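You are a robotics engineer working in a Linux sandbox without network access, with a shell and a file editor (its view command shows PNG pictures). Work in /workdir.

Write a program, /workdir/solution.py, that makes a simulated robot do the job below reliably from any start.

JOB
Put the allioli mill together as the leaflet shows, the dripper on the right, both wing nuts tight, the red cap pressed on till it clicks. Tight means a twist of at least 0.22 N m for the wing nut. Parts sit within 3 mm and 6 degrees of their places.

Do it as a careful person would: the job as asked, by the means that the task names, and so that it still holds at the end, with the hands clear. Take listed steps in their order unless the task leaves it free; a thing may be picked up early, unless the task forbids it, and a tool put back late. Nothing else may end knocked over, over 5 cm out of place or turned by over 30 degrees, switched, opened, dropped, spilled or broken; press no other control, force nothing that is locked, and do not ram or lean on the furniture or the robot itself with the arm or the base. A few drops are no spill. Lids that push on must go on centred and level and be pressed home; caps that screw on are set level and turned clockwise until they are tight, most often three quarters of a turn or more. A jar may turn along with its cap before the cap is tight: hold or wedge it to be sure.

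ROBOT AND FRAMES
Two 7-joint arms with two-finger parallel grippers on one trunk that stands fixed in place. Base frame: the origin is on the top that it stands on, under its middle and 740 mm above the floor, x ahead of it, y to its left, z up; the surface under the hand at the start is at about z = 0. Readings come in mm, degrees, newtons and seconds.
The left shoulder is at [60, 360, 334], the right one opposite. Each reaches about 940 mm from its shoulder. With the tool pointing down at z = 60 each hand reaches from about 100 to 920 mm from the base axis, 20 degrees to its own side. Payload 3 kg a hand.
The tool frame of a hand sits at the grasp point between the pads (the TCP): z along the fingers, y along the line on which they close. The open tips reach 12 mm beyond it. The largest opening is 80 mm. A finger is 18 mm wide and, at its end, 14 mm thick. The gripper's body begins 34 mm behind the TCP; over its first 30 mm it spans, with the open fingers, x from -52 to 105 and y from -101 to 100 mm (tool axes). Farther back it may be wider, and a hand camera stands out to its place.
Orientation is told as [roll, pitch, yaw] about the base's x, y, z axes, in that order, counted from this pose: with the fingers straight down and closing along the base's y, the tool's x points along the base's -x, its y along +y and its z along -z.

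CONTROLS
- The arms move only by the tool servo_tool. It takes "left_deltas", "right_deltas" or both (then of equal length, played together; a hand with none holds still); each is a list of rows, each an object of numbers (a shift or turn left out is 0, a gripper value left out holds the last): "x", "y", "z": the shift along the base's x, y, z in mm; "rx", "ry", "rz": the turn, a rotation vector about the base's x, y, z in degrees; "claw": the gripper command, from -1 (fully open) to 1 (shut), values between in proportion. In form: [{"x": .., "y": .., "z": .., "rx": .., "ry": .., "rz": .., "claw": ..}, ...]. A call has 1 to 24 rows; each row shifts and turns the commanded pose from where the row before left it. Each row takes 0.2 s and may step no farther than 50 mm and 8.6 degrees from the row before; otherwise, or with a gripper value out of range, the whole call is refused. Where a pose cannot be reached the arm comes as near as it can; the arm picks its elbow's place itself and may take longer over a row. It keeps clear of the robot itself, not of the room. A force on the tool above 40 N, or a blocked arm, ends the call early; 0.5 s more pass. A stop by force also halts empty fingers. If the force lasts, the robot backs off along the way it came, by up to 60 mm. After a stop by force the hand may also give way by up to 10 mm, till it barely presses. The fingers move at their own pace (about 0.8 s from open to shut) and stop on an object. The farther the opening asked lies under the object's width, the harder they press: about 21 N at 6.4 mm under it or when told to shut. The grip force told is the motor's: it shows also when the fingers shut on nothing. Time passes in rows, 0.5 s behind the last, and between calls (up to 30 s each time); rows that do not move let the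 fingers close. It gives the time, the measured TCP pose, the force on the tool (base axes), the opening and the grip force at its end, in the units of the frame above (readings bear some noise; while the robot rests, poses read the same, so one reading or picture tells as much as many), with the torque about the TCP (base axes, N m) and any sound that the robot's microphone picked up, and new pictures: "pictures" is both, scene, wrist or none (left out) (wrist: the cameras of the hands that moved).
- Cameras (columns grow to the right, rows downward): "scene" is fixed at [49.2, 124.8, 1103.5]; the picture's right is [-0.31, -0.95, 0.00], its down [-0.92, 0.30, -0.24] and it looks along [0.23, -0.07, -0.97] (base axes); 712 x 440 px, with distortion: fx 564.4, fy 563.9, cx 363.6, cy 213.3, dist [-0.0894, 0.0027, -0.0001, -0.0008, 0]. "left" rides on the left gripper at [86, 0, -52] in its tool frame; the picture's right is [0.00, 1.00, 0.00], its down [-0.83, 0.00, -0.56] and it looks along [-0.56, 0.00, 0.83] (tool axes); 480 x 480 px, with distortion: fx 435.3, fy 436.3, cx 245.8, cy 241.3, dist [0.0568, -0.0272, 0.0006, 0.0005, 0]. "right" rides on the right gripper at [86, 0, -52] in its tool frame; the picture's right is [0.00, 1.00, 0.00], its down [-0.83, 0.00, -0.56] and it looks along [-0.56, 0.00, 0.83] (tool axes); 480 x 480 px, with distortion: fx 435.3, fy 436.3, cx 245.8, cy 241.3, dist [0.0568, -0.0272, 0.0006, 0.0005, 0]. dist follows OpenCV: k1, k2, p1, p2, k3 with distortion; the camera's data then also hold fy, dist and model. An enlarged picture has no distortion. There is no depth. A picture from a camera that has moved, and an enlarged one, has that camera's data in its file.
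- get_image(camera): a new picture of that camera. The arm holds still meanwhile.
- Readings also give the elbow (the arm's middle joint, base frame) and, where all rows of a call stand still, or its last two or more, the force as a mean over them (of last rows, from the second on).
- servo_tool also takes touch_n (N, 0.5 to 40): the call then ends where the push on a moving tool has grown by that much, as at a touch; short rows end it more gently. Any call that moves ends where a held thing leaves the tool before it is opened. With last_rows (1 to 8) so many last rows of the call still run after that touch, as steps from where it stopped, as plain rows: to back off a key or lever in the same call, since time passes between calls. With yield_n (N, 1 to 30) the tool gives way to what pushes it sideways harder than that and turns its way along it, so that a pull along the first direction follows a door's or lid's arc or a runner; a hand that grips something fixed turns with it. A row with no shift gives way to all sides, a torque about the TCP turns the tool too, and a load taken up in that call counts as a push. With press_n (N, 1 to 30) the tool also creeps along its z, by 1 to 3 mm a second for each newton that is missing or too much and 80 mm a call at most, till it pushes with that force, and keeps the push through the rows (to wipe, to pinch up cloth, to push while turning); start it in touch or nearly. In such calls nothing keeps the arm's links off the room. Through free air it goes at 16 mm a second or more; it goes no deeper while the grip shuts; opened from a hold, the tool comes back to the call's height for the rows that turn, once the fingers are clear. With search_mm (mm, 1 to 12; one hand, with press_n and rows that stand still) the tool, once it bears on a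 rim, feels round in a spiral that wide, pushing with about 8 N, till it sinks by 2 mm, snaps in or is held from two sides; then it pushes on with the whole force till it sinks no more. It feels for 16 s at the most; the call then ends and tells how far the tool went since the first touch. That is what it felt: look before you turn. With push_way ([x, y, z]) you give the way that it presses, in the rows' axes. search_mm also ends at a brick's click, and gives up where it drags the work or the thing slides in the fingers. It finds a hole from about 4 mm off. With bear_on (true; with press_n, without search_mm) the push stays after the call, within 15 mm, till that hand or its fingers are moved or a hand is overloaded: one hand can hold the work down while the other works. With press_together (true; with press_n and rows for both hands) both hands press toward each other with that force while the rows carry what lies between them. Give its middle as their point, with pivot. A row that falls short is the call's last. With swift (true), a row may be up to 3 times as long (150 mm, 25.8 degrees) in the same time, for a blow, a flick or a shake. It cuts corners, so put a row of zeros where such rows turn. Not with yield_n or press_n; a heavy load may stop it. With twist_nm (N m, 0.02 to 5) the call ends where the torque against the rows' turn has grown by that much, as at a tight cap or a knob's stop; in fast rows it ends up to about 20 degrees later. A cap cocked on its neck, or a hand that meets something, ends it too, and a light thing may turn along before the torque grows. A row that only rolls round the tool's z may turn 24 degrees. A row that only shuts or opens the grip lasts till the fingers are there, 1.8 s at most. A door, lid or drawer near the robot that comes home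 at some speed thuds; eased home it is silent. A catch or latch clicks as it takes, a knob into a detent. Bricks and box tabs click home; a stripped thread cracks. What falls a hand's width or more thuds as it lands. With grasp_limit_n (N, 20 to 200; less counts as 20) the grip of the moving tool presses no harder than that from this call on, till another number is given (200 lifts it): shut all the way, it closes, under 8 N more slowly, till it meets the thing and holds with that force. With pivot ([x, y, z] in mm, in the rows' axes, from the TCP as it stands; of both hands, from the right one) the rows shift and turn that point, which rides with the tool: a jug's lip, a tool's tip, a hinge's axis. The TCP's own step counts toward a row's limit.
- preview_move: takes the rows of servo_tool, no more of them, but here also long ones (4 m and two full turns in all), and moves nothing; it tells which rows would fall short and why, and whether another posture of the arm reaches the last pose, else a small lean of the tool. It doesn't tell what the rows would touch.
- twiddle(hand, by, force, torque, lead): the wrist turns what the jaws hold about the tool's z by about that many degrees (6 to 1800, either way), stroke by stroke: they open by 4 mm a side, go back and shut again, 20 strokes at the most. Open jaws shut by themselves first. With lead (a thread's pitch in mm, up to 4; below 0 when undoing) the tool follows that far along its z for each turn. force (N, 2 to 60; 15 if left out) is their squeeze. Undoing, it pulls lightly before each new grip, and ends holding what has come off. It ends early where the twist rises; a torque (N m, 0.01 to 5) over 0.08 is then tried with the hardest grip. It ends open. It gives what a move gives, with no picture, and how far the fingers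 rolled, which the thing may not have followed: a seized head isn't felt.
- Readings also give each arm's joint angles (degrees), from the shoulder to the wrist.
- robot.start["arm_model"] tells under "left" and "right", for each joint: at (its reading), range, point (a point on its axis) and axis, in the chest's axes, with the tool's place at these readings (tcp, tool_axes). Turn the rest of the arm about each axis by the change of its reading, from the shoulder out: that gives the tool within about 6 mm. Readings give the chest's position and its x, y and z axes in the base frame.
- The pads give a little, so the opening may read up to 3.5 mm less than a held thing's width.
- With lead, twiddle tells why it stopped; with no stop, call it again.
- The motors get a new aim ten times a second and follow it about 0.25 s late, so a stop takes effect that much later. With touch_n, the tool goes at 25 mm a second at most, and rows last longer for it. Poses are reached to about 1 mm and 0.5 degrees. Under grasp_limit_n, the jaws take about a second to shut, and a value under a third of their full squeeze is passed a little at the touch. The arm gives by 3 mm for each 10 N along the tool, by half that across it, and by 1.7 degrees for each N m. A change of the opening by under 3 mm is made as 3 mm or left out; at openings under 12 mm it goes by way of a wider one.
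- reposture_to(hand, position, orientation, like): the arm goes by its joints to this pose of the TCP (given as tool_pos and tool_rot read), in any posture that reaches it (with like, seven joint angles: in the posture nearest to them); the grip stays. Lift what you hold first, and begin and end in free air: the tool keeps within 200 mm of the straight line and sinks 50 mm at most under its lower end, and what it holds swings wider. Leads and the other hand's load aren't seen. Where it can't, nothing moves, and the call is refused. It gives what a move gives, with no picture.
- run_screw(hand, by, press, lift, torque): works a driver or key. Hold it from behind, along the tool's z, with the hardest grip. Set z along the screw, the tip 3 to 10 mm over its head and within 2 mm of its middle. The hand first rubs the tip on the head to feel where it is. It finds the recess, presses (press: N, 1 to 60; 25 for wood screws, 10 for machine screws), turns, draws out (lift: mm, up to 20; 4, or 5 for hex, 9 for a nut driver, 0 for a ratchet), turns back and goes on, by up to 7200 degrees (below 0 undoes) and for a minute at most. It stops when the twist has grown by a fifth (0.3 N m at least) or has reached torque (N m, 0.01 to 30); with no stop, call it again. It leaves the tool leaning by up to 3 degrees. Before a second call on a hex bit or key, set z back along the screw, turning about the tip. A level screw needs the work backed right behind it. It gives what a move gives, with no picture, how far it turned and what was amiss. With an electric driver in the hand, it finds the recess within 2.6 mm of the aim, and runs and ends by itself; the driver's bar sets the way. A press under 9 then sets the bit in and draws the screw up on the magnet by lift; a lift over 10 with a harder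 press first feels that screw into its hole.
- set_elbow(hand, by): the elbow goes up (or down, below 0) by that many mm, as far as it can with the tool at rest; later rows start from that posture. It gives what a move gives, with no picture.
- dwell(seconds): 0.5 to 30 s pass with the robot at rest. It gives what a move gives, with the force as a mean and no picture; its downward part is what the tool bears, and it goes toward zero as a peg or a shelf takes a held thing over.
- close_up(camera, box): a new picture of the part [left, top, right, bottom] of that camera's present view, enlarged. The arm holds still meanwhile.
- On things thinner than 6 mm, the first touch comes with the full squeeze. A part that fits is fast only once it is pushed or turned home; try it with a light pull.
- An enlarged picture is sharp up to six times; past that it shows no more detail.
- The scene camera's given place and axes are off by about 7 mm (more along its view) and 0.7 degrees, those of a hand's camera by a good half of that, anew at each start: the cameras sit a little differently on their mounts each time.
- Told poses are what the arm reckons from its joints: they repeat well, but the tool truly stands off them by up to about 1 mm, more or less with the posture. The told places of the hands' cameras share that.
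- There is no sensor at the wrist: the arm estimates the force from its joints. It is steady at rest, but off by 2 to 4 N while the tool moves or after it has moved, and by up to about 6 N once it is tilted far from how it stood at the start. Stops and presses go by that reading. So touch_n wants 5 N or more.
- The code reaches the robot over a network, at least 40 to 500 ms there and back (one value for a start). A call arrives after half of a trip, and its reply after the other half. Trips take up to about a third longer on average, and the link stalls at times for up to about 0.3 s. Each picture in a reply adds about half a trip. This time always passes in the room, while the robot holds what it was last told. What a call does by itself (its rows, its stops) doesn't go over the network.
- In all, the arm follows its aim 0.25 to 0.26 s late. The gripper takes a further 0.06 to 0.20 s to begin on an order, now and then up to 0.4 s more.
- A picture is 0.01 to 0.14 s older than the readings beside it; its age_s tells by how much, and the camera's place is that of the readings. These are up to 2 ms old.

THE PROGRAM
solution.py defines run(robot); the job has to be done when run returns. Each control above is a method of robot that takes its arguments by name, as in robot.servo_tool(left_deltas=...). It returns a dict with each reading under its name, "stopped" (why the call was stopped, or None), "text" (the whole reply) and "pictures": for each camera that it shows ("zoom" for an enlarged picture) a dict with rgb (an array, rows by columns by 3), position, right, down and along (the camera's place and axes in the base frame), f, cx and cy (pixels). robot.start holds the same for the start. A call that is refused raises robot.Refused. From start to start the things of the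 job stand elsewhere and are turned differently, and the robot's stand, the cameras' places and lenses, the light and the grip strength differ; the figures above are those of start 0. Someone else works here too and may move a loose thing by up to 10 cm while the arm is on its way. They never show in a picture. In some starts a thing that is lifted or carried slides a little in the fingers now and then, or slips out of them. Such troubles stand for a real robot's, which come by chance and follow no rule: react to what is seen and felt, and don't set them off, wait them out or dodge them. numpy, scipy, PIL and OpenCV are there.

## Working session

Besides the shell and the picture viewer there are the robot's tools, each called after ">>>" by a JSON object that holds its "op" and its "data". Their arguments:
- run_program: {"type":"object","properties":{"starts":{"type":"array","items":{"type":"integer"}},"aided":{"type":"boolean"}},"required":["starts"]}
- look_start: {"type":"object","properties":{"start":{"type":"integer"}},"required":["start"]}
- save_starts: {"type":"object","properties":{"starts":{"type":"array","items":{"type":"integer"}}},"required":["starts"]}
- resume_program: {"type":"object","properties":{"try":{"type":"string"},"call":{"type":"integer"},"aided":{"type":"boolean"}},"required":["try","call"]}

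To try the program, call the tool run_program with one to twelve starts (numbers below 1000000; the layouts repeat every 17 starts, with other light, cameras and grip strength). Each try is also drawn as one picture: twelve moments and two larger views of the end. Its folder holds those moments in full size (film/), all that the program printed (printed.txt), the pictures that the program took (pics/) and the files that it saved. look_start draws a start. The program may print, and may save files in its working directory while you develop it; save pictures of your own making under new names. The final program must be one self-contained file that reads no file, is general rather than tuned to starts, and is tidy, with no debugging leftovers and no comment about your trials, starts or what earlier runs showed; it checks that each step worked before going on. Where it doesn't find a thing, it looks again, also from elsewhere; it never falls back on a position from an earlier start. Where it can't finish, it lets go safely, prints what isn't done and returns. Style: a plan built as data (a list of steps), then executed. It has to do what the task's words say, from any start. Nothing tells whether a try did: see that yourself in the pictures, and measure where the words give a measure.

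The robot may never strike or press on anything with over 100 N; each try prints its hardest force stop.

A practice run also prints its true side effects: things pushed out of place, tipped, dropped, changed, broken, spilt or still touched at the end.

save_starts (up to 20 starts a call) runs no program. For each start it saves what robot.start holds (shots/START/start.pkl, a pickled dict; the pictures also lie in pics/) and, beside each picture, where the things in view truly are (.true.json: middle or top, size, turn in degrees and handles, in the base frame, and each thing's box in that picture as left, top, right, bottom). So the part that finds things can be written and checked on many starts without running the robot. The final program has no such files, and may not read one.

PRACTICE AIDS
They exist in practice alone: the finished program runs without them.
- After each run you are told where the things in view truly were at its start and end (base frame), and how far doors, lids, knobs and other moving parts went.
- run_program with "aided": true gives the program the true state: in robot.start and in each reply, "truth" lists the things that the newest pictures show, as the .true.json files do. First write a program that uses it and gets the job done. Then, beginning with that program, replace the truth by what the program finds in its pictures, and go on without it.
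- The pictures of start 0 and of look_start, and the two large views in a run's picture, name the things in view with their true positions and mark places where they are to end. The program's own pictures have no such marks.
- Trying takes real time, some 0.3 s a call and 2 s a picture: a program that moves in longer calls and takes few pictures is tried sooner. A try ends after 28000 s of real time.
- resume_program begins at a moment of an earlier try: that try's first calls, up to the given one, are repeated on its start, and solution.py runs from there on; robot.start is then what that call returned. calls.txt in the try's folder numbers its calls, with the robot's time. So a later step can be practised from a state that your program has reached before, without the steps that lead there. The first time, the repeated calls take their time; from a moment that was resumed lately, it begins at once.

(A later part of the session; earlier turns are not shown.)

```bash
cd /workdir; cat src/30_parts.py
```

```text
# ------------------------------------------------------- the mill's parts

def dots(xs, ys, z):
    return np.array([(x, y, z) for x in xs for y in ys], float)


def hoop(radii, z, at=(0, 0)):
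    return np.vstack([along_circle(np.array([at[0], at[1], z]), r, max(6, round(r)))[0] for r in radii])


def border(half_x, half_y, z):
    xs, ys = np.linspace(-half_x, half_x, 15), np.linspace(-half_y, half_y, 7)
    return np.vstack([dots(xs, (-half_y, half_y), z), dots((-half_x, half_x), ys, z)])


LEANS = (0, -35, -20, -10, 15, 30, 42, 55)
LOW_LEANS = (-20, 42)  # as far as a hand can lean either way with its fingers on the table

Drum = namedtuple('Drum', 'x y radius bottom top')
Crate = namedtuple('Crate', 'middle half slope', defaults=(0.0,))
Pinch = namedtuple('Pinch', 'height floor width margin yaws at rim slant rake leans give',
                   defaults=(None, (0, 0), 0.0, 0.0, 0.0, (0,), 4.5))
Pinch.__doc__ = """A way to hold a thing. height: of the grasp point; floor: the lowest that a fingertip may come;
margin: room for each open finger; yaws: of the hand against the thing (None: any); at: where on the thing;
rim, slant: the radius and the outward slope of a wall that is pinched;
rake: how far a finger may shove it to the hand's middle;
leans: of the hand, at which the thing can be fitted or turned up (at others it can only be moved);
give: how much less than the width the opening may read."""
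Falls = namedtuple('Falls', 'waist width attitudes')
Falls.__doc__ = """Where and how wide a fallen part is pinched, and each (tilt, spin) in which it may lie."""
Lying = namedtuple('Lying', 'part pose tilt spin')
Kind = namedtuple('Kind', 'name shape tints bulk period pinches rest sunk guesses count falls lying mark',
                  defaults=((), 0.0, -1.0, (0,), 1, None, None, None))
Kind.__doc__ = """What a sort of thing looks like and how it is held.
tints: (colour, points, weight) seen from above, its main colour first; a weight below zero means 'not this colour'.
bulk: rough solids to keep clear of.  period: the turn after which it looks the same (0: round).
pinches: the ways to hold it, the best first.
rest: the height of its foot before use.  sunk: hidden up to there.  guesses: turns that are easily mistaken.
mark: the detail that tells its ends apart."""

BASE_TOP, POST_TOP, BRIDGE_TOP, STUD_TOP = 16.0, 106.0, 120.0, 132.0
POST_X, DRIPPER_X = 85.0, 36.0

BASE = Kind(
    'base',
    Shape(block((-110, 110), (-65, 65), (0, 16), pitch=6),
          Lathe([(37.5, 16, ''), (42, 16, ''), (42, 25, 'c'), (37.5, 25, 'c')], pitch=3),
          *[Lathe([(0, 16, ''), (12.5, 16, ''), (8, 22, 's'), (8, POST_TOP, 'c'), (3, POST_TOP, 's'),
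                   (3, STUD_TOP - 2, ''), (2, STUD_TOP, 'c'), (0, STUD_TOP, '')], at=(x, 0), pitch=2.5)
            for x in (-POST_X, POST_X)],
          *[Lathe([(0, 16, ''), (4.2, 16, ''), (4.2, 19.3, 'c'), (0, 19.3, '')], at=(x, y))
            for x in (-97, 97) for y in (-52, 52)]),
    [('brown', dots(np.linspace(-104, 104, 17), (-59, -46, 46, 59), 16), 1), ('yellow', hoop([39], 25), 1),
     ('brown', border(118, 73, 16), -0.7)],
    [Crate((0, 0, 8), (110, 65, 8)), Drum(0, 0, 42, 0, 25)]
    + [Drum(x, 0, r, 0, top) for x in (-POST_X, POST_X) for r, top in ((8.5, POST_TOP), (3, STUD_TOP))],
    180, sunk=1)

LEAFLET = Kind(
    'leaflet',
    Shape(Slab([(-96.4, 5.4), (55.4, 264), (56.4, 264), (-95.4, 5.4)], -210, 210, axes=(1, 2, 0), pitch=8)),
    [('pale', dots(np.linspace(-203, 203, 30), [-92], 13), 1),
     ('pale', dots(np.linspace(-203, 203, 30), [-76], 40), 0.4),
     ('blue', dots(np.linspace(-203, 203, 30), [-108], 5), 1),
     ('blue', dots((-222, 222), (-92, -80, -68), 13), 0.5)],
    [Crate((0, -14, 131), (212, 153, 9), 60.0), Crate((0, 60, 110), (212, 38, 110))],
    360)

BEATER_SOCKET, DRIPPER_SOCKET = 40.0, -45.0
HOLDER = Kind(
    'holder',
    Shape(block((-75, 75), (-35, 35), (0, 11.5), pitch=4),
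          Lathe([(18, 11, ''), (25, 11, 's'), (25, 98, 'c'), (18, 98, '')], at=(BEATER_SOCKET, 0)),
          Lathe([(7, 11, ''), (14, 11, 's'), (14, 38, ''), (7, 38, '')], at=(DRIPPER_SOCKET, 0))),
    [],
    [Crate((0, 0, 6), (75, 35, 6)), Drum(BEATER_SOCKET, 0, 25, 0, 98), Drum(DRIPPER_SOCKET, 0, 14, 0, 38)],
    360)

MORTAR = Kind(
    'mortar',
    Shape(Lathe([(0, 0, ''), (35.4, 0, 'cs'), (35.4, 8.5, 's'), (46, 30, 'os'), (51, 49, 'os'), (51.7, 57, 'os'),
                 (51.1, 62, 'c'), (45.9, 62, 'c'), (44, 48, ''), (38, 30, ''), (26, 13.8, 'c'), (0, 13.8, '')])),
    [('yellow', hoop([40, 48], 62), 1), ('yellow', hoop([58], 62), -0.7)],
    [Drum(0, 0, 36, 0, 12), Drum(0, 0, 46, 12, 30), Drum(0, 0, 52, 30, 62)],
    0, [Pinch(height=53, floor=38, width=6.5, margin=10, rim=47.5, slant=9, leans=LEANS)])

RING = Kind(
    'splash ring',
    Shape(Lathe([(40.4, 0, 'c'), (44, 0, ''), (44.5, 7, ''), (51.1, 7, 'os'), (51.1, 9.7, 'c'), (45.6, 9.7, 's'),
                 (45.6, 26, 'c'), (41.5, 26, 'c')])),
    [('pale', hoop([43.6], 26), 1), ('blue', hoop([8, 18], 0), 0.7), ('pale', hoop([59], 10), -0.5)],
    [Drum(0, 0, 51, 0, 10), Drum(0, 0, 46, 0, 26)],
    0, [Pinch(height=19, floor=11.5, width=4.2, margin=10, rim=43.6, leans=LEANS)])

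BRIDGE = Kind(
    'bridge',
    Shape(block((-100, 100), (-26, 26), (0, 14), pitch=3,
                holes=[(0, 0, 17.9), (DRIPPER_X, 0, 7.3), (-POST_X, 0, 3.8), (POST_X, 0, 3.8)])),
    [('wood', np.vstack([dots(np.linspace(-95, 95, 20), (-22, 22), 14), dots((-70, -36, 60), [0], 14)]), 1),
     ('wood', hoop([6], 14), -0.4), ('wood', border(106, 32, 14), -0.7)],
    [Crate((0, 0, 7), (100, 26, 7))],
    360, [Pinch(height=7, floor=3, width=52, margin=9, yaws=(0,), at=(x, 0), leans=(0, -20, 15))
          for x in (-12, -28, 20, -44, 44, -60, -76, 76)],
    rest=14, guesses=(0, 180), mark=Shape(Lathe([(0, 13, ''), (7.3, 14, 'c'), (0, 14, '')], (DRIPPER_X, 0), 1)))

WING = [(7.3, 2.6), (18.7, 11.3), (18.7, 21.8), (12, 21.8), (7.3, 12.1)]
NUT = Kind(
    'wing nut',
    Shape(Lathe([(3.25, 0, ''), (8.5, 0, 'cs'), (8.5, 12, 'c'), (3.25, 12, 'c')], pitch=1),
          *[Slab([(side * x, z) for x, z in WING], -1.6, 1.6, axes=(0, 2, 1), pitch=1.5) for side in (-1, 1)]),
    [('yellow', hoop([6], 12), 1), ('blue', dots((-15, -12, 12, 15), [0], 17), -0.6),
     ('blue', np.vstack([hoop([27], 8), dots((-10, 0, 10), (-16, 16), 8)]), 1)],
    [Drum(0, 0, 8.5, 0, 12), Crate((0, 0, 13), (19, 2, 9))],
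    180, [Pinch(height=7, floor=2, width=17, margin=7, yaws=(0, -15, 15, 180, 165, 195), rake=24),
          Pinch(height=7, floor=2, width=17, margin=8, yaws=(-30, 30, 150, 210), rake=23),
          Pinch(height=14, floor=2, width=37.4, margin=7, yaws=(90, -90)),
          Pinch(height=10, floor=2, width=37.4, margin=5, rake=15, leans=(), give=30)],
    guesses=(0, 60, -60), count=2,
    falls=Falls((0, 0, 14), 37.4, [(90, 72), (90, 90), (90, 108), (125, 90), (180, 90)]))

BEATER = Kind(
    'beater',
    Shape(Lathe([(0, 0, ''), (4, 0, ''), (4, 71, ''), (17.5, 71, ''), (17.5, 83, ''), (21.5, 83, 'cs'), (21.5, 88, 'c'),
                 (8.95, 88, 'cs'), (8.95, 143, 'c'), (2.8, 143, ''), (2.8, 153, 's'), (2.8, 162, ''), (2, 164, 'c'),
                 (0, 164, '')], pitch=1.5),
          block((-4, 4), (-4, 4), (143, 152), pitch=1)),
    [('wood', dots((-4, 4), (-4, 4), 115), 0.6), ('pale', hoop([14, 19], 88), 1), ('pale', hoop([26], 84), -0.7)],
    [Drum(0, 0, 15.5, 0, 71), Drum(0, 0, 21.5, 71, 88), Drum(0, 0, 9, 88, 143), Drum(0, 0, 5.7, 143, 152),
     Drum(0, 0, 3, 152, 164)],
    180, [Pinch(height=138, floor=120, width=18, margin=10, leans=LEANS)], rest=15, sunk=82, guesses=(0, 30, -30),
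    falls=Falls((0, 0, 125), 18, [(80, 90), (103, 90)]))

DRIPPER = Kind(
    'dripper',
    Shape(Lathe([(0, 0, ''), (1.9, 0, 'cs'), (6.7, 11, 's'), (6.7, 22, ''), (10.4, 22, 'cs'), (10.4, 25, 's'),
                 (20, 40, 's'), (20, 62, 'c'), (16.9, 62, 'c'), (16.9, 41, ''), (5, 28, ''), (0, 28, '')],
                pitch=1.5)),
    [('yellow', hoop([13, 18.5], 62), 1), ('yellow', hoop([26], 62), -0.8)],
    [Drum(0, 0, 7, 0, 22), Drum(0, 0, 20, 22, 62)],
    0, [Pinch(height=57, floor=43, width=40, margin=8, leans=LEANS)], rest=16, sunk=24,
    falls=Falls((0, 0, 51), 40, [(66, 0), (90, 0), (180, 0)]))

LID = Kind(
    'dripper lid',
    Shape(Lathe([(0, 0, ''), (14.9, 0, 'cs'), (16.3, 2, 's'), (16.3, 7, ''), (20, 7, 'cs'), (20, 10, 'c'),
                 (6.5, 10, 'cs'), (6.5, 21.5, 'c'), (5, 23, 'c'), (0, 23, '')], pitch=1.2)),
    [('green', hoop([9, 16], 10), 1), ('green', hoop([26], 10), -0.7)],
    [Drum(0, 0, 20, 0, 10), Drum(0, 0, 6.5, 0, 23)],
    0, [Pinch(height=17, floor=11.5, width=13, margin=8, rake=24)],
    falls=Falls((0, 0, 8.5), 40, [(140, 0), (180, 0)]))

KNOB_X = -49.0
CRANK = Kind(
    'crank',
    Shape(block((-10.9, 10.9), (-10.9, 10.9), (0, 10.2), pitch=1.5),
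          block((-4.4, 4.4), (-4.4, 4.4), (10.1, 10.2), pitch=0.7),
          block((-57, -11), (-7, 7), (0, 5), pitch=2),
          Lathe([(0, 5, ''), (6, 5, 's'), (9.5, 12, 's'), (9.5, 36.5, 'c'), (7, 40, 'c'), (0, 40, '')],
                at=(KNOB_X, 0), pitch=1.5)),
    [('green', np.vstack([dots((-8, 8), (-8, 0, 8), 8), dots((-30, -22, -15), (-3, 3), 8)]), 1),
     ('wood', hoop([5], 37, (KNOB_X, 0)), 0.8), ('green', dots((-25, -5, 17), (-17, 17), 8), -0.5)],
    [Crate((0, 0, 5), (11, 11, 5)), Crate((-30, 0, 3), (27, 7, 3)), Drum(KNOB_X, 0, 9.5, 0, 40)],
    360, [Pinch(height=6, floor=2, width=22, margin=8, yaws=(180,)),
          Pinch(height=28, floor=14, width=19, margin=8, at=(KNOB_X, 0), leans=())],
    falls=Falls((KNOB_X, 0, 28), 19, [(90, 90), (90, -90), (153, 0)]))

CAP = Kind(
    'red cap',
    Shape(Lathe([(3.5, 0, 'c'), (9, 0, 'cs'), (9, 14, 'cs'), (6, 17, 'c'), (0, 17, ''), (0, 10, ''), (3.5, 10, '')],
                pitch=1)),
    [('red', hoop([2, 6], 15), 1), ('red', hoop([18], 10), -0.4), ('blue', hoop([20], 8), 0.4)],
    [Drum(0, 0, 9, 0, 17)],
    0, [Pinch(height=9, floor=2, width=18, margin=7, rake=24)],
    falls=Falls((0, 0, 10), 18, [(90, 0), (180, 0)]))

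STOCK = (LEAFLET, MORTAR, RING, BRIDGE, BEATER, DRIPPER, LID, CRANK, NUT, CAP)
BRIDGE_REST = Kind('bridge rest', None, [],
                   [Crate((x, 0, 7), (6, 30, 7)) for x in (-60, 60)] + [Crate((0, 0, 4), (54, 8, 4))], 180)
MAST = Kind('camera mast', None, [], [Drum(25, 0, 65, 0, 80), Drum(0, 0, 35, 0, 1000)], 0)
ARM_FOOT = Kind('arm foot', None, [], [Drum(-30, 0, 112, 0, 60), Drum(0, 0, 85, 0, 400)], 0)

# One finger, in the tool's axes, with its pad at y = 0; a little oversize, to mask it in pictures.
FINGER = Shape(Slab([(-1.2, 12.8), (15, 12.8), (15, -9), (28, -27), (28, -40), (9, -40), (9, -14), (-1.2, -11.5)],
                    -11, 11, axes=(1, 2, 0)))


def filling(solid):
    """Points that fill a drum or a crate."""
    if isinstance(solid, Drum):
        heights = np.linspace(solid.bottom, solid.top, int(solid.top - solid.bottom) // 3 + 2)
        return np.vstack([hoop(solid.radius * np.array([0.5, 1]), z, solid[:2]) for z in heights])
    return np.array(list(product(*(np.linspace(-half, half, int(half) + 1) for half in solid.half)))) + solid.middle


def crate_round(points):
    low, high = points.min(0), points.max(0)
    return Crate((low + high) / 2, (high - low) / 2)


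def clutches(clouds):
    """Yields pinches from all sides on each of a thing's solids, by which it can at least be moved."""
    for cloud, yaw in product(clouds, range(0, 180, 30)):
        frame = Pose.upright(*cloud.mean(0), yaw)
        x, y, z = frame.local(np.vstack(clouds)).T
        rise = max(0.0, z[abs(x) < 26].max() - 30)
        between = y[(abs(x) < 11) & (z > rise - 11)]
        if rise < 8 and np.ptp(between) < 68:
            middle, width = frame([0, (between.min() + between.max()) / 2, rise]), np.ptp(between)
            yield Pinch(height=middle[2], floor=1.5, width=width, margin=5, yaws=(yaw, yaw + 180), at=middle[:2],
                        rake=min(20.0, 35 - width / 2), leans=(), give=width)


def lying(part, tilt, spin):
    """The kind of thing that a part is while it lies tipped over. It then leans towards x, its waist above the
    origin, and the hand turns it up by leaning from one side to the other."""
    pose = Pose(R=turn([0, tilt, 0]) @ turn([0, 0, spin]))
    pose.p = -pose(part.falls.waist) * (1, 1, 0) - Shape(Tipped(part.shape, pose)).points[:, 2].min() * UP
    shape, waist = Shape(Tipped(part.shape, pose)), pose(part.falls.waist)[2]
    xs, ys, zs = (np.arange(low - 9, high + 9, 1.5) for low, high in zip(shape.low, shape.high))
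    grid = np.stack(np.meshgrid(xs, ys, zs, indexing='ij'), -1)
    beside = 1.5 * cv2.distanceTransform((~shape.holds(grid).any(2)).astype(np.uint8), cv2.DIST_L2, 3)
    inner, outer = (grid[band, 0] * (1, 1, 0) + waist * UP for band in (beside == 0, (beside > 4) & (beside < 7)))
    inner, outer = (points[::len(points) // 60 + 1] for points in (inner, outer))
    colour, clouds = part.tints[0][0], [pose(filling(solid)) for solid in part.bulk]
    period, yaws = (0, range(0, 360, 30)) if tilt == 180 and not part.period else (360, [0])
    pinch = Pinch(height=waist, floor=1.5, width=part.falls.width, margin=8, give=20)
    pinches = [pinch._replace(yaws=[yaw + 180 for yaw in yaws], leans=(-20, -35)),
               pinch._replace(yaws=yaws, leans=(42, 55)),
               *sorted(clutches(clouds), key=lambda clutch: clutch.width + np.hypot(*clutch.at))]
    return Kind(part.name, shape, [(colour, inner, 0.5), ('blue', inner, -1), (colour, outer, -0.7)],
                [crate_round(cloud) for cloud in clouds], period, pinches if tilt > 60 else part.pinches,
                guesses=range(-135, 181, 45) if period else (0,), lying=Lying(part, pose, tilt, spin))


def propped(part, pose):
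    """The kind of thing that a large part is while it leans on something at that pose. It can then only be moved."""
    roll = np.clip(np.degrees(np.arcsin(pose.R[2, 1])), -18, 18)
    pinches = [pinch._replace(floor=pinch.floor + 3) if pinch.rim else pinch._replace(floor=-np.inf, slant=-roll)
               for pinch in part.pinches]
    pinches = [pinch._replace(width=pinch.width + 4, margin=pinch.margin - 2, leans=(), give=40) for pinch in pinches]
    return part._replace(pinches=pinches, lying=Lying(part, Pose(), 0, 0))


def part_of(kind):
    return kind.lying.part if kind.lying else kind
```

```bash
cd /workdir; cat src/10_geometry.py; sed -n 1,60p src/20_solids.py; cat dev/build.sh dev/resume.sh dev/rec.sh
```

```text
"""Puts the allioli mill together in the leaflet's order.

Each part is described by its shape and colours. The hand cameras, calibrated on the mill's base, find the parts by
colour and then lay these shapes on the pictures' edges. A part is measured again in the fingers above its seat,
lowered by touch and checked in place. One that has moved or slipped out is searched for, stood up and fetched anew.
The steps are listed in PLAN at the end. Lengths are in mm, angles in degrees, forces in newtons.
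"""
import heapq
import re
from collections import namedtuple
from itertools import chain, islice, product

import cv2
import numpy as np
from scipy.spatial.transform import Rotation

UP = np.array([0.0, 0.0, 1.0])
TOOL_DOWN = np.diag([-1.0, 1.0, -1.0])


# ---------------------------------------------------------------- geometry

def turn(vector_deg):
    """Rotation matrix of a rotation vector in degrees."""
    return cv2.Rodrigues(np.radians(np.asarray(vector_deg, float)))[0]


def turn_vector(matrix):
    return Rotation.from_matrix(matrix).as_rotvec(degrees=True)


def wrap(angle, period=360.0):
    return (angle + period / 2) % period - period / 2


def unit(vectors):
    return vectors / np.maximum(np.linalg.norm(vectors, axis=-1, keepdims=True), 1e-9)


def heading(vector):
    return float(np.degrees(np.arctan2(vector[1], vector[0])))


def direction(angle):
    return np.array([np.cos(np.radians(angle)), np.sin(np.radians(angle)), 0.0])


def tool_axes(yaw, lean=0.0):
    """Tool pointing down, turned by yaw, its body leant ahead about the closing line."""
    return turn([0, 0, yaw]) @ turn([0, lean, 0]) @ TOOL_DOWN


class Pose:
    """A rigid place: a point p and axes R."""

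    def __init__(self, p=(0, 0, 0), R=None):
        self.p = np.array(p, float)
        self.R = np.eye(3) if R is None else np.array(R, float)

    @staticmethod
    def upright(x, y, z, yaw=0.0):
        return Pose([x, y, z], turn([0, 0, yaw]))

    def __matmul__(self, other):
        return Pose(self.p + self.R @ other.p, self.R @ other.R)

    def __call__(self, points):
        return np.asarray(points, float) @ self.R.T + self.p

    def local(self, points):
        return (np.asarray(points, float) - self.p) @ self.R

    def inverse(self):
        return Pose(-self.R.T @ self.p, self.R.T)

    def shifted(self, shift):
        return Pose(self.p + shift, self.R)

    def raised(self, height):
        return self.shifted(height * UP)

    def nudged(self, change):
        """Shifted and turned in its own axes by (x, y, z, rx, ry, rz)."""
        return self @ Pose(change[:3], turn(change[3:]))

    def spun(self, angle):
        """Turned about its own z."""
        return self.nudged([0, 0, 0, 0, 0, angle])

    def towards(self, other, share):
        swing = turn(share * turn_vector(other.R @ self.R.T))
        return Pose(self.p + share * (other.p - self.p), swing @ self.R)

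    def gap(self, other):
        """Distance in mm and angle in degrees to another pose."""
        return np.linalg.norm(other.p - self.p), np.linalg.norm(turn_vector(other.R @ self.R.T))

    @property
    def yaw(self):
        return heading(self.R[:, 0])

    @property
    def tilt(self):
        return float(np.degrees(np.arccos(np.clip(self.R[2, 2], -1, 1))))


# ------------------------------------------------------------------ solids

SKIN = 0.25


class Outline:
    """A flat polygon, drawn finely, that tells which points lie well inside it."""
    SCALE = 10

    def __init__(self, corners):
        corners = np.asarray(corners, float)
        self.origin = corners.min(0) - 1
        size = ((corners.max(0) + 1 - self.origin) * self.SCALE).astype(int)
        mask = np.zeros((size[1] + 1, size[0] + 1), np.uint8)
        cv2.fillPoly(mask, [np.round((corners - self.origin) * self.SCALE).astype(np.int32)], 1)
        self.mask = cv2.erode(mask, np.ones((7, 7), np.uint8)).astype(bool)

    def holds(self, u, v):
        col = np.clip((u - self.origin[0]) * self.SCALE, 0, self.mask.shape[1] - 1).astype(int)
        row = np.clip((v - self.origin[1]) * self.SCALE, 0, self.mask.shape[0] - 1).astype(int)
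        return self.mask[row, col]


def along_line(start, end, count):
    share = (np.arange(count)[:, None] + 0.5) / count
    return start + share * (end - start), np.tile(unit(end - start), (count, 1))


def along_circle(centre, radius, count):
    angle = np.arange(count) * 2 * np.pi / count
    out = np.stack([np.cos(angle), np.sin(angle), 0 * angle], 1)
    return centre + radius * out, np.cross(UP, out)


class Lathe:
    """A solid turned about an upright axis. Its profile lists (radius, height, marks):
    'c' marks a circle that shows as an edge, 'o' one that shows only where it is the outline,
    and 's' a side, up to the next point, whose outline shows."""

    def __init__(self, profile, at=(0, 0), pitch=2.0):
        self.profile = np.array([point[:2] for point in profile], float)
        self.marks = [point[2] for point in profile]
        self.centre = np.array([at[0], at[1], 0.0])
        self.pitch = pitch
        self.outline = Outline([(r if r > 0 else -1, z) for r, z in self.profile])

    def holds(self, points):
        radius = np.hypot(points[..., 0] - self.centre[0], points[..., 1] - self.centre[1])
        return self.outline.holds(radius, points[..., 2])

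    def edges(self, eye):
        eye = eye - self.centre
        sides = np.roll(self.profile, -1, 0) - self.profile
        for index, ((r, z), (dr, dz), marks) in enumerate(zip(self.profile, sides, self.marks)):
            if 'c' in marks or 'o' in marks:
                points, tangents = along_circle(z * UP, r, 4 * max(5, round(1.5 * r / self.pitch)))
                outward = points[:, :2] @ eye[:2] / r - r
                facing = [outward * side[1] > (eye[2] - z) * side[0] for side in (sides[index - 1], sides[index])]
#!/bin/bash
# build.sh [final | extra.py]
cd /workdir
if [ "$1" = final ]; then cat src/*.py > solution.py; else cat src/*.py dev/suffix.py $1 > solution.py; fi
python -c "import ast;ast.parse(open('solution.py').read());exec(open('solution.py').read().replace(\"open('log.txt','w')\",\"open('/tmp/log.txt','w')\"))"
#!/bin/bash
# resume.sh RUN step_name [last_step_name] [extra.py]: builds solution.py to go on from that step; prints try and call
cd /workdir; d=$(ls -d runs/$1*|head -1); s=$d/state_$2.txt
{ echo "_STATE=$(cat $s)"; echo "Fitter.survey=lambda self:_restore(self,_STATE)"; echo "ACTIONS[Survey]=lambda self,step:self.survey()"; echo "_names=[s.name.replace(' ','_') for s in PLAN]; _FULL=PLAN; PLAN=PLAN[:1]+PLAN[_names.index('$2'):_names.index('${3:-red_cap}')+1]"; [ -n "$4" ] && cat $4; } > /tmp/resume_extra.py
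dev/build.sh /tmp/resume_extra.py; echo "try $(basename $d) call $(python -c "import numpy as np;print(eval(open('$s').read())['call'])")"
#!/bin/bash
# rec.sh RUN: the story from the first drop on
cd /workdir; sed -n '/DROPPED\|left the tool; the commanded pose is now the measured one$/,$p' runs/$1*/log.txt | grep -E ">>|DROPPED|identify|approach|STOP heard" | grep -v -E "short|CHECK" | sed -e 's/np.float64//g; s/, /,/g; s/  */ /g; s/wing nut/nut/g; s/.pinch.,/p/; s/.yaw.,/y/; s/.lean.,/l/; s/.open.,//' | cut -c1-${W:-170} | head -${2:-60}
```

```bash
cd /workdir; ls runs/052_start257* | head -30; grep -n ">>\|STOP" runs/052_start257*/log.txt | tail -40 | cut -c1-220; cat dev/suffix.py | head -120
```

```text
c001.pkl
c002.pkl
calls.txt
f003.pkl
f003_MORTAR.jpg
f004.pkl
f004_RING.jpg
f005.pkl
f005_BRIDGE.jpg
f006.pkl
f006_x.jpg
f007.pkl
f007_MORTAR.jpg
f008.pkl
f008_MORTAR.jpg
f009.pkl
f009_MORTAR.jpg
f010.pkl
f010_MORTAR.jpg
f011.pkl
f011_MORTAR.jpg
f012.pkl
f012_BASE.jpg
f013.pkl
f013_MORTAR.jpg
f014.pkl
f014_RING.jpg
f015.pkl
f015_BRIDGE.jpg
f016.pkl
188:[156   246]     servo r 6 {'touch_n': 6.0} [299.9, 85.8, 144.3] [-0.3, -0.3, 59.2] F [1.0, 0.9, -0.2] Mz -0.11 op 15.2  STOP stopped in row 5 (right hand): touch
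197:[161   252] >> left nut tight
229:[190   366]     servo r 20 {'twist_nm': 0.45} [299.5, 85.0, 137.1] [0.0, 0.0, 139.5] F [0.4, -1.5, -0.6] Mz 0.23 op 19.5 [20, 16, 40, 136, -18, 33, -65] STOP stopped in row 8 (right hand): the held thing left the too
239:[196   371] >> right wing nut
301:[248   456]     servo r 6 {'touch_n': 6.0} [300.9, -84.8, 140.0] [0.5, 0.4, -0.3] F [-1.3, -1.5, 0.7] Mz -0.23 op 15.8  STOP stopped in row 6 (right hand): touch
309:[252   459] >> right nut tight
341:[281   578]     servo r 20 {'twist_nm': 0.45} [299.8, -84.6, 137.4] [0.2, -0.1, 113.6] F [0.9, -1.4, -1.5] Mz -0.18 op 21.4 [35, -8, 15, 162, 5, 25, -68] STOP stopped in row 10 (right hand): the torque grew by the am
353:[289   586] >> beater
386:[313   621]     servo r 9 {'touch_n': 6.0} [299.4, -0.7, 175.0] [0.2, -0.4, 41.2] F [0.7, 0.0, -0.2] Mz -0.09 op 17.2 [23, -5, 34, 150, 5, 34, 12] STOP stopped in row 9 (right hand): touch
394:[317   625] >> dripper
419:[338   653]     servo r 14 {'touch_n': 6.0} [300.3, -35.4, 156.1] [0.0, 0.0, 90.2] F [0.1, 0.5, 0.8] Mz -0.09 op 39.9 [33, -6, 21, 156, 4, 30, -40] STOP stopped in row 13 (right hand): touch
425:[342   656] >> dripper lid
470:[385   713]     servo r 7 {'touch_n': 6.0} [300.2, -36.1, 176.6] [-0.2, 0.1, 90.6] F [0.4, -0.4, -0.4] Mz -0.15 op 11.6  STOP stopped in row 7 (right hand): touch
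477:[390   719] >> crank
495:[409   747]     servo r 2  [582.2, -372.5, 50.6] [-0.3, 42.0, -29.7] F [1.5, 1.3, -1.1] Mz 0.0 op 35.0  STOP the right wrist leant on something, up to 54 N | hardest press of base, trunk or arm so far: 43 N | stops s
496:[409   747] >> crank: the right hand was stopped: stopped in row 2 (right hand): the force on the tool passed its limit at 40 N (the readings are from after the stop); the commanded pose is now the measured one
499:[411   749]     servo r 4  [581.2, -372.4, 51.2] [-0.5, 42.2, -29.7] F [0.6, 1.3, -1.6] Mz -0.05 op 35.0  STOP the right wrist leant on something, up to 34 N | hardest press of base, trunk or arm so far: 43 N | stops
500:[411   749] >> crank: the right hand was stopped: stopped in row 2 (right hand): the arm was blocked (hand on something outside); the commanded pose is now the measured one
503:[413   751]     servo r 5  [580.3, -372.6, 52.3] [-0.6, 42.5, -29.8] F [0.7, 0.6, -1.6] Mz -0.07 op 35.0  STOP the right wrist leant on something, up to 36 N | hardest press of base, trunk or arm so far: 43 N | stops
504:[413   751] >> crank: the right hand was stopped: stopped in row 2 (right hand): the arm was blocked (hand on something outside); the commanded pose is now the measured one
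507:[415   752]     servo r 5  [579.4, -372.7, 52.6] [-0.8, 42.7, -29.8] F [0.1, 0.7, -1.4] Mz -0.11 op 35.0  STOP the right wrist leant on something, up to 55 N | hardest press of base, trunk or arm so far: 51 N | stops
508:[415   752] >> crank: the right hand was stopped: stopped in row 2 (right hand): the arm was blocked (hand on something outside); the commanded pose is now the measured one
511:[417   754]     servo r 5  [578.9, -372.9, 52.9] [-0.9, 42.8, -29.9] F [0.5, 0.7, -1.3] Mz -0.1 op 35.0  STOP the right wrist leant on something, up to 37 N | hardest press of base, trunk or arm so far: 51 N | stops 
512:[417   754] >> crank: the right hand was stopped: stopped in row 2 (right hand): the arm was blocked (hand on something outside); the commanded pose is now the measured one
515:[419   756]     servo r 4  [578.3, -372.9, 53.0] [-1.0, 43.0, -29.9] F [0.5, 1.0, -1.2] Mz -0.08 op 35.0  STOP the right wrist leant on something, up to 35 N | hardest press of base, trunk or arm so far: 51 N | stops
516:[419   756] >> crank: the right hand was stopped: stopped in row 2 (right hand): the arm was blocked (hand on something outside); the commanded pose is now the measured one
519:[421   758]     servo r 4  [577.7, -373.3, 53.4] [-1.1, 43.2, -30.0] F [0.5, 0.6, -1.1] Mz -0.13 op 35.0  STOP the right wrist leant on something, up to 35 N | hardest press of base, trunk or arm so far: 51 N | stops
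520:[421   758] >> crank: the right hand was stopped: stopped in row 2 (right hand): the arm was blocked (hand on something outside); the commanded pose is now the measured one
523:[423   759]     servo r 4  [577.0, -373.1, 54.0] [-1.2, 43.4, -30.0] F [0.5, 0.3, -1.3] Mz -0.24 op 35.0  STOP the right wrist leant on something, up to 38 N | hardest press of base, trunk or arm so far: 51 N | stops
524:[423   759] >> crank: the right hand was stopped: stopped in row 2 (right hand): the arm was blocked (hand on something outside); the commanded pose is now the measured one
527:[425   761]     servo r 4  [576.3, -373.1, 54.5] [-1.4, 43.6, -30.0] F [0.6, 0.0, -1.8] Mz -0.21 op 35.0  STOP the right wrist leant on something, up to 27 N | hardest press of base, trunk or arm so far: 51 N | stops
528:[425   761] >> crank: the right hand was stopped: stopped in row 2 (right hand): the arm was blocked (hand on something outside); the commanded pose is now the measured one
531:[427   763]     servo r 5  [576.1, -374.1, 54.3] [-1.6, 44.0, -30.1] F [0.7, -0.1, -2.0] Mz -0.26 op 35.0  STOP the right wrist leant on something, up to 28 N | hardest press of base, trunk or arm so far: 51 N | stop
532:[427   763] >> crank: the right hand was stopped: stopped in row 2 (right hand): the arm was blocked; the commanded pose is now the measured one
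533:[427   763] >> gave up at the step "crank"
535:[429   765]     servo r 4  [575.1, -374.8, 55.1] [-2.0, 44.6, -30.3] F [1.0, 0.0, -2.1] Mz -0.2 op 35.0  STOP the right wrist leant on something, up to 31 N | hardest press of base, trunk or arm so far: 51 N | stops 
536:[429   765] >> the right hand was stopped: stopped in row 2 (right hand): the arm was blocked (hand on something outside); the commanded pose is now the measured one
537:[431   766]     servo r 14  [568.0, -373.8, 62.3] [-2.9, 45.8, -30.9] F [-3.2, -0.5, -4.8] Mz -0.35 op 35.0 [-4, 43, -3, 98, 16, 84, 14] STOP the right wrist leant on something, up to 37 N | hardest press of base, tr
538:[431   766] >> the right hand was stopped: stopped in row 4 (right hand): the arm was blocked (hand on something outside); the commanded pose is now the measured one
539:[431   766] >> Not done: crank, red cap, crank to the left


# ======== dev only
import pickle as _pk, time as _tm, os as _os, traceback as _tb
_LOG=open('log.txt','w'); _N=[0]; _ST={'t':0,'truth':None,'call':0,'pic':0}
def _log(*a):
    _LOG.write('[%3d %5.0f] '%(_ST['call'],_ST['t'])+' '.join(str(x) for x in a)+'\n'); _LOG.flush()
_print=print
def print(*a):
    _log('>>',*a)
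    if not str(a[0]).startswith(' '): _print(str(a[0])[:130])
def _r(v,n=1): return np.round(np.asarray(v,float),n).tolist()
_fit=fit; _QUIET=[0]
def _overlay(view,shape,pose,blockers,sunk,name):
    im=cv2.resize(view.rgb.astype(np.uint8),None,fx=1.5,fy=1.5,interpolation=cv2.INTER_CUBIC)
    s=Sight(view,shape,lambda c:view.camera.inverse()@pose,blockers,sunk); _,px,_=s.trace(None)
    for u in px: cv2.circle(im,tuple(np.round(((u+0.5)*1.5-0.5)*4).astype(int)),3,(255,0,255),-1,cv2.LINE_AA,2)
    cv2.imwrite(name,im[::-1,::-1,::-1],[1,88])
def _name(shape):
    return next((k for k,v in globals().items() if (isinstance(v,Kind) and v.shape is shape) or v is shape),'x')
def fit(views, shape, pose, spread, blockers=(), sunk=-1.0, about=None):
    m=_fit(views,shape,pose,spread,blockers,sunk,about)
    if not _QUIET[0]:
        _N[0]+=1; nm=_name(shape); ab=about or pose
        _overlay(views[-1],shape,m.pose,blockers,sunk,'f%03d_%s.jpg'%(_N[0],nm))
        _pk.dump(dict(views=[v.raw for v in views],shape=nm,pose=(pose.p,pose.R),spread=spread,blockers=[(_name(s),p.p,p.R) for s,p in blockers],sunk=sunk,about=about and (about.p,about.R),truth=_ST['truth']),open('f%03d.pkl'%_N[0],'wb'))
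        _log('  fit f%03d'%_N[0],nm,'p',_r(m.pose.p),'yaw %.1f tilt %.1f'%(m.pose.yaw,m.pose.tilt),'d',_r(ab.R.T@(m.pose.p-pose.p)),_r(ab.R.T@turn_vector(m.pose.R@pose.R.T)),'sup %.2f'%m.support)
    return m
_align=align
def align(sights,spread):
    c=_align(sights,spread)
    if len(spread)>6:
        _N[0]+=1; _pk.dump(dict(views=[s.view.raw for s in sights],base=[(p.p,p.R) for p in [sights[0].view.told@sights[0].placing(np.zeros(len(spread)))]][0],change=c),open('c%03d.pkl'%_N[0],'wb'))
        _log('  calib support',_r([s.support(c)[0] for s in sights],2))
    return c
_seek=seek
def seek(views,kind,*a,**k):
    _QUIET[0]+=1; t=_tm.time(); ms=_seek(views,kind,*a,**k); _QUIET[0]-=1
    if not _QUIET[0]: _log('  seek',kind.name,[(_r(m.pose.p),round(m.pose.yaw),round(m.support,2)) for m in ms],'%.1fs'%(_tm.time()-t))
    return ms
_view=Hand.view
def _v(self,picture,table=None):
    v=_view(self,picture,table); v.raw=(_ST['picfile'],{k:x for k,x in picture.items() if k!='rgb'},self.mount.copy(),self.pose.p,self.pose.R,self.opening); return v
Hand.view=_v
class _Spy:
    def __init__(s,r): s.r=r; s.start=r.start; s.Refused=r.Refused
    def __getattr__(s,n):
        def f(**k):
            rep=getattr(s.r,n)(**k); _ST['call']+=1
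            if rep.get('truth'): _ST['truth']=rep['truth']
            if 't' in rep: _ST['t']=rep['t']
            for c,p in (rep.get('pictures') or {}).items():
                _ST['pic']+=1; _ST['picfile']='p%03d.png'%_ST['pic']; cv2.imwrite(_ST['picfile'],np.asarray(p['rgb'])[...,::-1])
            h=k.get('hand') or ('left' if 'left_deltas' in k else 'right')
            extra=[l for l in rep['text'].split('\n') if not re.match(r'(t:|head pan|left_|right_|chest|left joints|right joints|taken)',l)]
            opts={a:b for a,b in k.items() if 'deltas' not in a and a not in('position','orientation','like','push_way')}
            if n=='preview_move':
                if 'fall short' in rep['text']: _log('   preview',h,rep['text'][:170].replace('\n',' '))
            elif h+'_tool_pos' in rep and 'camera' not in k:
                _log('   ',n[:5],h[0],len(k.get(h+'_deltas',[])),opts or '',rep[h+'_tool_pos'],rep[h+'_tool_rot'],'F',rep[h+'_ft_force'],'Mz',rep[h+'_moment'][2],'op',rep[h+'_opening'],[round(x) for x in rep[h+'_joint angles']] if len(k.get(h+'_deltas',[0]*9))>8 else '','STOP' if rep['stopped'] else '',' | '.join(extra)[:400].replace('stopped: stopped in','').replace('the force on the tool changed by as much as was asked; the commanded pose now lies on the row\'s line, as far along as the tool got','touch'))
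            return rep
        return f
def _wrap(cls,name,show):
    g=getattr(cls,name)
    def f(self,*a,**k):
        t=_tm.time(); r=g(self,*a,**k); _log(' '+name,show(self,r,*a),'%.1fs'%(_tm.time()-t)); return r
    setattr(cls,name,f)
_wrap(Fitter,'calibrate',lambda s,r,h:(h.name,_r(h.mount,2),_r(h.mill.p,2),round(h.mill.yaw,2)))
_wrap(Fitter,'approach',lambda s,g,*a:(g.thing.kind.name,g.hand.name,g.thing.kind.lying and g.thing.kind.lying[2:],'pinch',[q is g.pinch for q in g.thing.kind.pinches].index(True),g.yaw,round(g.pinch.width),_r(g.pinch.at,0),'yaw',round(hand_yaw(g.tool)),'lean',g.lean,'open',g.opening,'room %.1f strain %.2f'%(s.room.hand_room(g.hand,g.tool,g.opening,[g.thing]),strain(g.hand,g.tool))))
_wrap(Fitter,'measure',lambda s,p,h,t:('CHECK',t.kind.name,_r(p.p-t.pose.p),round(p.tilt,1),round(wrap(p.yaw-s.base.pose.yaw),1)))
def _P(p): return p and (p.p.tolist(),p.R.tolist())
_KN={id(v):k for k,v in list(globals().items()) if isinstance(v,Kind)}
def _dump(F,name):
    st=dict(call=_ST['call'],things=[(_KN[id(part_of(t.kind))],_P(t.pose),{k:v for k,v in vars(t).items() if k not in('kind','pose') and isinstance(v,(bool,int,float))}) for t in F.room.things],fitted={k:F.room.things.index(t) for k,t in F.fitted.items()},base=F.room.things.index(F.base),
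        hands={n:dict(mount=h.mount.tolist(),home=_P(h.home),berth=_P(h.berth),mill=_P(h.mill),aim=_P(h.aim)) for n,h in F.hands.items()})
    open('state_%s.txt'%name.replace(' ','_'),'w').write(repr(st))
def _restore(F,st):
    F.room=Room(F.hands.values()); F.room.things=[]
    for k,p,d in st['things']: vars(F.room.add(globals()[k],Pose(*p))).update(d)
    F.room.all(MAST) or F.room.add(MAST,Pose())
    F.base=F.room.things[st['base']]; F.fitted={k:F.room.things[i] for k,i in st['fitted'].items()}
    for n,d in st['hands'].items():
        h=F.hands[n]; h.mount=np.array(d['mount']); h.home,h.mill,h.aim,h.berth=[Pose(*d[k]) for k in('home','mill','aim','berth')]; h.grasp=Grasp(None,h,NUT.pinches[0])
    _ST['call']=st['call']
_perform=Fitter.perform
def _pf(self,action,step):
    _log('>>',step.name); self.base and _dump(self,step.name); r=_perform(self,action,step)
    w={'splash ring':'ring','left wing nut':'nut','right wing nut':'nut','left nut tight':'nut','right nut tight':'nut','red cap':'cap','dripper':'oil dripper'}.get(step.name,step.name)
    if _ST['truth']: _log('  TRUE',[(t['centre'][:2],t['foot_top_z'][0],t['yaw'],t['tilt']) for t in _ST['truth'] if t['name'].endswith(w)])
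    return r
Fitter.perform=_pf
_run=run
def run(robot):
    try: _run(_Spy(robot))
    except Exception: _log(_tb.format_exc()); _print(_tb.format_exc()[-400:])
_recover=Fitter.recover
def _rc(self):
    _log('  RECOVER; last text:',[h.reply['stopped'] for h in self.hands.values() if h.reply['stopped']]); _recover(self)
    if _ST['truth']: _log('  TRUTH',[(t['name'][-6:],t['centre'],t['yaw'],t['tilt']) for t in _ST['truth'] if t['tilt']>3])
Fitter.recover=_rc
_identify=Fitter.identify
def _idf(self,thing,view):
    t=_tm.time(); _QUIET[0]+=1; rr=_identify(self,thing,view); r=rr and rr[0]; _QUIET[0]-=1; _N[0]+=1; k=part_of(thing.kind)
    w={'splash ring':'ring','dripper':'oil dripper'}.get(k.name,k.name.split()[-1])
    tr=[(x['centre'],x['foot_top_z'][0],x['yaw'],x['tilt']) for x in _ST['truth'] or [] if x['name'].endswith(w)]
    _pk.dump(dict(view=view.raw,table=view.table,part=_KN[id(k)],seat=_P(thing.seat),truth=tr,things=[(_KN[id(part_of(x.kind))],_P(x.pose)) for x in self.room.things if x is not thing and not x.lost]),open('i%03d.pkl'%_N[0],'wb'))
    if r: _overlay(view,r[0].shape,r[1].pose,(),-1,'i%03d.jpg'%_N[0])
    _log('  identify i%03d'%_N[0],k.name,r and (r[0].lying and r[0].lying[2:],_r(r[1].pose.p),round(r[1].pose.yaw),round(r[1].pose.tilt),round(float(r[1].support),2)),'%.0fs'%(_tm.time()-t),'true',[x for x in tr if x[3]>20 or x[0][2]<100]); return rr
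Fitter.identify=_idf
```

View /workdir/start0/pics/000_scene.png

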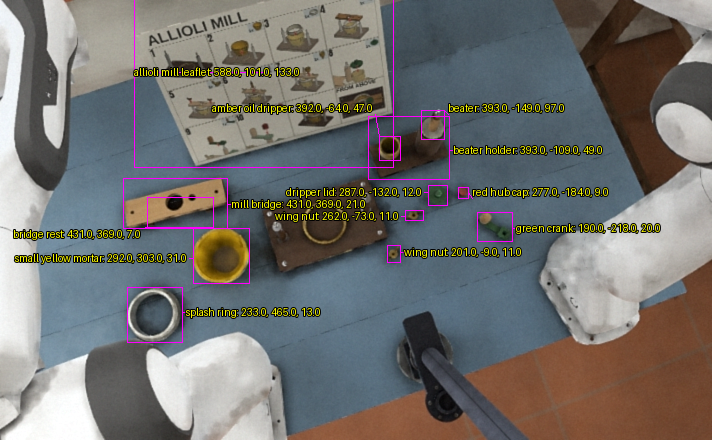

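```bash
cd /workdir; cat dev/plan_test.py; cat dev/state.py; sed -n 478,497p runs/052_start257*/log.txt | cut -c1-250; ls shots | head -50
```

```text
exec(open('/workdir/dev/lib.py').read())
import json
class FakeRobot:
    Refused=KeyError
    def __init__(s,n): s.start=pickle.load(open(f'/workdir/shots/{n}/start.pkl','rb'))
def layout(n):
    th={}
    for f in glob.glob(f'/workdir/shots/{n}/pics/*.true.json'):
        for t in json.load(open(f))['things']: th[(t['name'],tuple(t['centre']))]=t
    F=Fitter(FakeRobot(n)); F.room=Room(F.hands.values()); F.base=F.room.add(BASE,Pose.upright(300,100 if n in(0,11) else 0,0,-90))
    for t in th.values():
        k=BRIDGE_REST if t['name']=='bridge rest' else TRUE[t['name']]; F.room.add(k,true_pose(t),bool(k.pinches))
    return F
def desc(F,th,h):
    c,g=next(F.grasps(th,h),(None,None))
    if not g: return 99,'NONE'
    return c,'%s%s%d/%d%s(%.1f r%.0f)'%('' if serves(g,h) else '*',g.hand.name[0],th.kind.pinches.index(g.pinch),g.lean,'R' if g.offset else '',c,F.room.hand_room(g.hand,g.tool,g.opening,[th]))
if __name__=='__main__':
  for n in map(int,sys.argv[1:]) if sys.argv[1:] else range(17):
    F=layout(n); F0=layout(n); out=[]
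    for step in PLAN:
        if type(step) is not Mount: continue
        c=[t for t in F.room.all(step.kind) if t.loose]
        if not c: continue
        th=c[0]; h=F.hands[step.hand]; c,d=desc(F,th,h)
        if c>2 and step.hand=='right':
            c0,d0=desc(F0,F0.room.things[F.room.things.index(th)],F0.hands[step.hand])
            if c0<c-0.5: d+='<early '+d0+'>'
        if c>1.2 or 'early' in d: out.append(step.kind.name.split()[-1][:4]+':'+d)
        under=F.fitted[step.onto] if step.onto in F.fitted else F.base
        th.pose=Pose(under.pose(step.at),F.base.pose.R); th.loose=False; F.fitted[step.name]=th
    print(n,' '.join(out))
exec(open('/workdir/dev/plan_test.py').read().split("if __name__")[0])
def load_state(f):
    st=eval(open(f).read()); F=Fitter(FakeRobot(0)); F.room=Room(F.hands.values()); F.room.things=[]
    for k,p,d in st['things']: vars(F.room.add(globals()[k],Pose(*p))).update(d)
    F.base=F.room.things[st['base']]; F.fitted={k:F.room.things[i] for k,i in st['fitted'].items()}
    for n,d in st['hands'].items():
        h=F.hands[n]; h.mount=np.array(d['mount']); h.home,h.mill,h.aim,h.berth=[Pose(*d[k]) for k in('home','mill','aim','berth')]
    return F
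def why(F,h,tool,opening,touching):
    for back in (0,25,HOVER):
        p=backed_off(tool,back)
        for nm,pts in (('hand',p(HAND_POINTS)),('fore',forearm_points(h,p)),('fing',p(finger_points(opening)))):
            print(back,nm,'zmin %.0f'%pts[:,2].min(),[(t.kind.name,round(t.distance(pts),1)) for t in F.room.things if t.distance(pts)<25])
[392   723]     servo r 16  [378.8, -298.8, 410.8] [-0.2, 34.0, 0.0] F [-0.2, -0.1, -2.0] Mz -0.06 op 28.4 [4, -19, 4, 126, 5, 108, 7]  
[393   725]     servo r 1  [378.8, -298.5, 410.7] [-0.3, 34.0, -0.2] F [-0.4, -0.4, -1.5] Mz -0.09 op 79.9   
[394   725]   fit f159 CRANK p [234.6, -411.0, 0.0] yaw -106.1 tilt 0.0 d [-0.3, -0.4, 0.0] [0.0, 0.0, -0.6] sup 0.76
[394   725]   fit f160 CAP p [187.2, -327.6, 0.0] yaw 0.0 tilt 0.0 d [0.2, -0.2, 0.0] [0.0, 0.0, 0.0] sup 0.69
[396   727]     servo r 1  [378.8, -298.5, 410.7] [-0.3, 34.0, -0.2] F [-0.4, -0.5, -1.5] Mz -0.1 op 34.6   
[397   729]     servo r 11  [282.9, -343.6, 74.4] [0.0, 42.2, 29.9] F [1.3, -0.3, -0.8] Mz -0.11 op 34.6 [6, 6, 5, 160, -15, 56, -5]  
[397   729]  approach ('crank', 'right', None, 'pinch', 1, 30, 19, [-49.0, 0.0], 'yaw', 30, 'lean', 42, 'open', 35, 'room 20.1 strain 0.00') 3.3s
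[398   729]   fit f161 CRANK p [234.5, -410.9, 0.0] yaw -106.0 tilt 0.0 d [0.0, -0.1, 0.0] [0.0, 0.0, 0.2] sup 0.84
[399   731]     servo r 5 {'touch_n': 8.0} [270.8, -350.3, 60.0] [0.0, 42.2, 29.8] F [1.0, 0.2, -0.1] Mz -0.04 op 34.6   
[400   734]     servo r 8 {'touch_n': 8.0} [247.9, -363.5, 30.6] [-0.3, 41.8, 30.1] F [1.2, -0.4, -0.7] Mz -0.24 op 34.6   
[401   734]   fit f162 CRANK p [235.1, -410.6, 0.0] yaw -105.7 tilt 0.0 d [-0.4, 0.5, 0.0] [0.0, 0.0, 0.3] sup 0.79
[402   735]     servo r 1  [247.9, -363.4, 30.8] [-0.3, 41.8, 30.1] F [1.2, -0.6, -0.4] Mz -0.25 op 18.2   
[403   736]     servo r 3  [247.7, -363.7, 43.3] [-0.3, 41.8, 30.1] F [1.3, -0.2, -2.8] Mz -0.32 op 18.2   
[405   742]     servo r 21  [566.1, -363.0, 45.0] [-0.3, 41.9, -30.2] F [0.5, -0.3, -0.8] Mz -0.01 op 18.2 [-4, 41, -3, 102, 18, 76, 13]  
[406   744]     servo r 8 {'touch_n': 6.0} [565.6, -363.0, 31.1] [-0.3, 41.9, -30.2] F [0.3, -1.2, 1.9] Mz -0.29 op 18.2   
[407   745]     servo r 1  [565.9, -362.8, 30.1] [-0.3, 41.9, -29.7] F [1.4, -0.8, -2.0] Mz -0.28 op 35.0   
[408   746]     servo r 2  [574.8, -368.0, 42.0] [-0.3, 41.9, -29.7] F [0.7, 0.4, -2.4] Mz -0.23 op 35.0   
[409   747]     servo r 2  [582.2, -372.5, 50.6] [-0.3, 42.0, -29.7] F [1.5, 1.3, -1.1] Mz 0.0 op 35.0  STOP the right wrist leant on something, up to 54 N | hardest press of base, trunk or arm so far: 43 N | stops so far: 1, the hardest at 40 N | st
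[409   747] >> crank: the right hand was stopped: stopped in row 2 (right hand): the force on the tool passed its limit at 40 N (the readings are from after the stop); the commanded pose is now the measured one
[409   747]   RECOVER; last text: ['stopped in row 2 (right hand): the force on the tool passed its limit at 40 N (the readings are from after the stop); the commanded pose is now the measured one']
0
1
10
11
12
13
14
15
16
2
3
4
5
6
7
8
9
```

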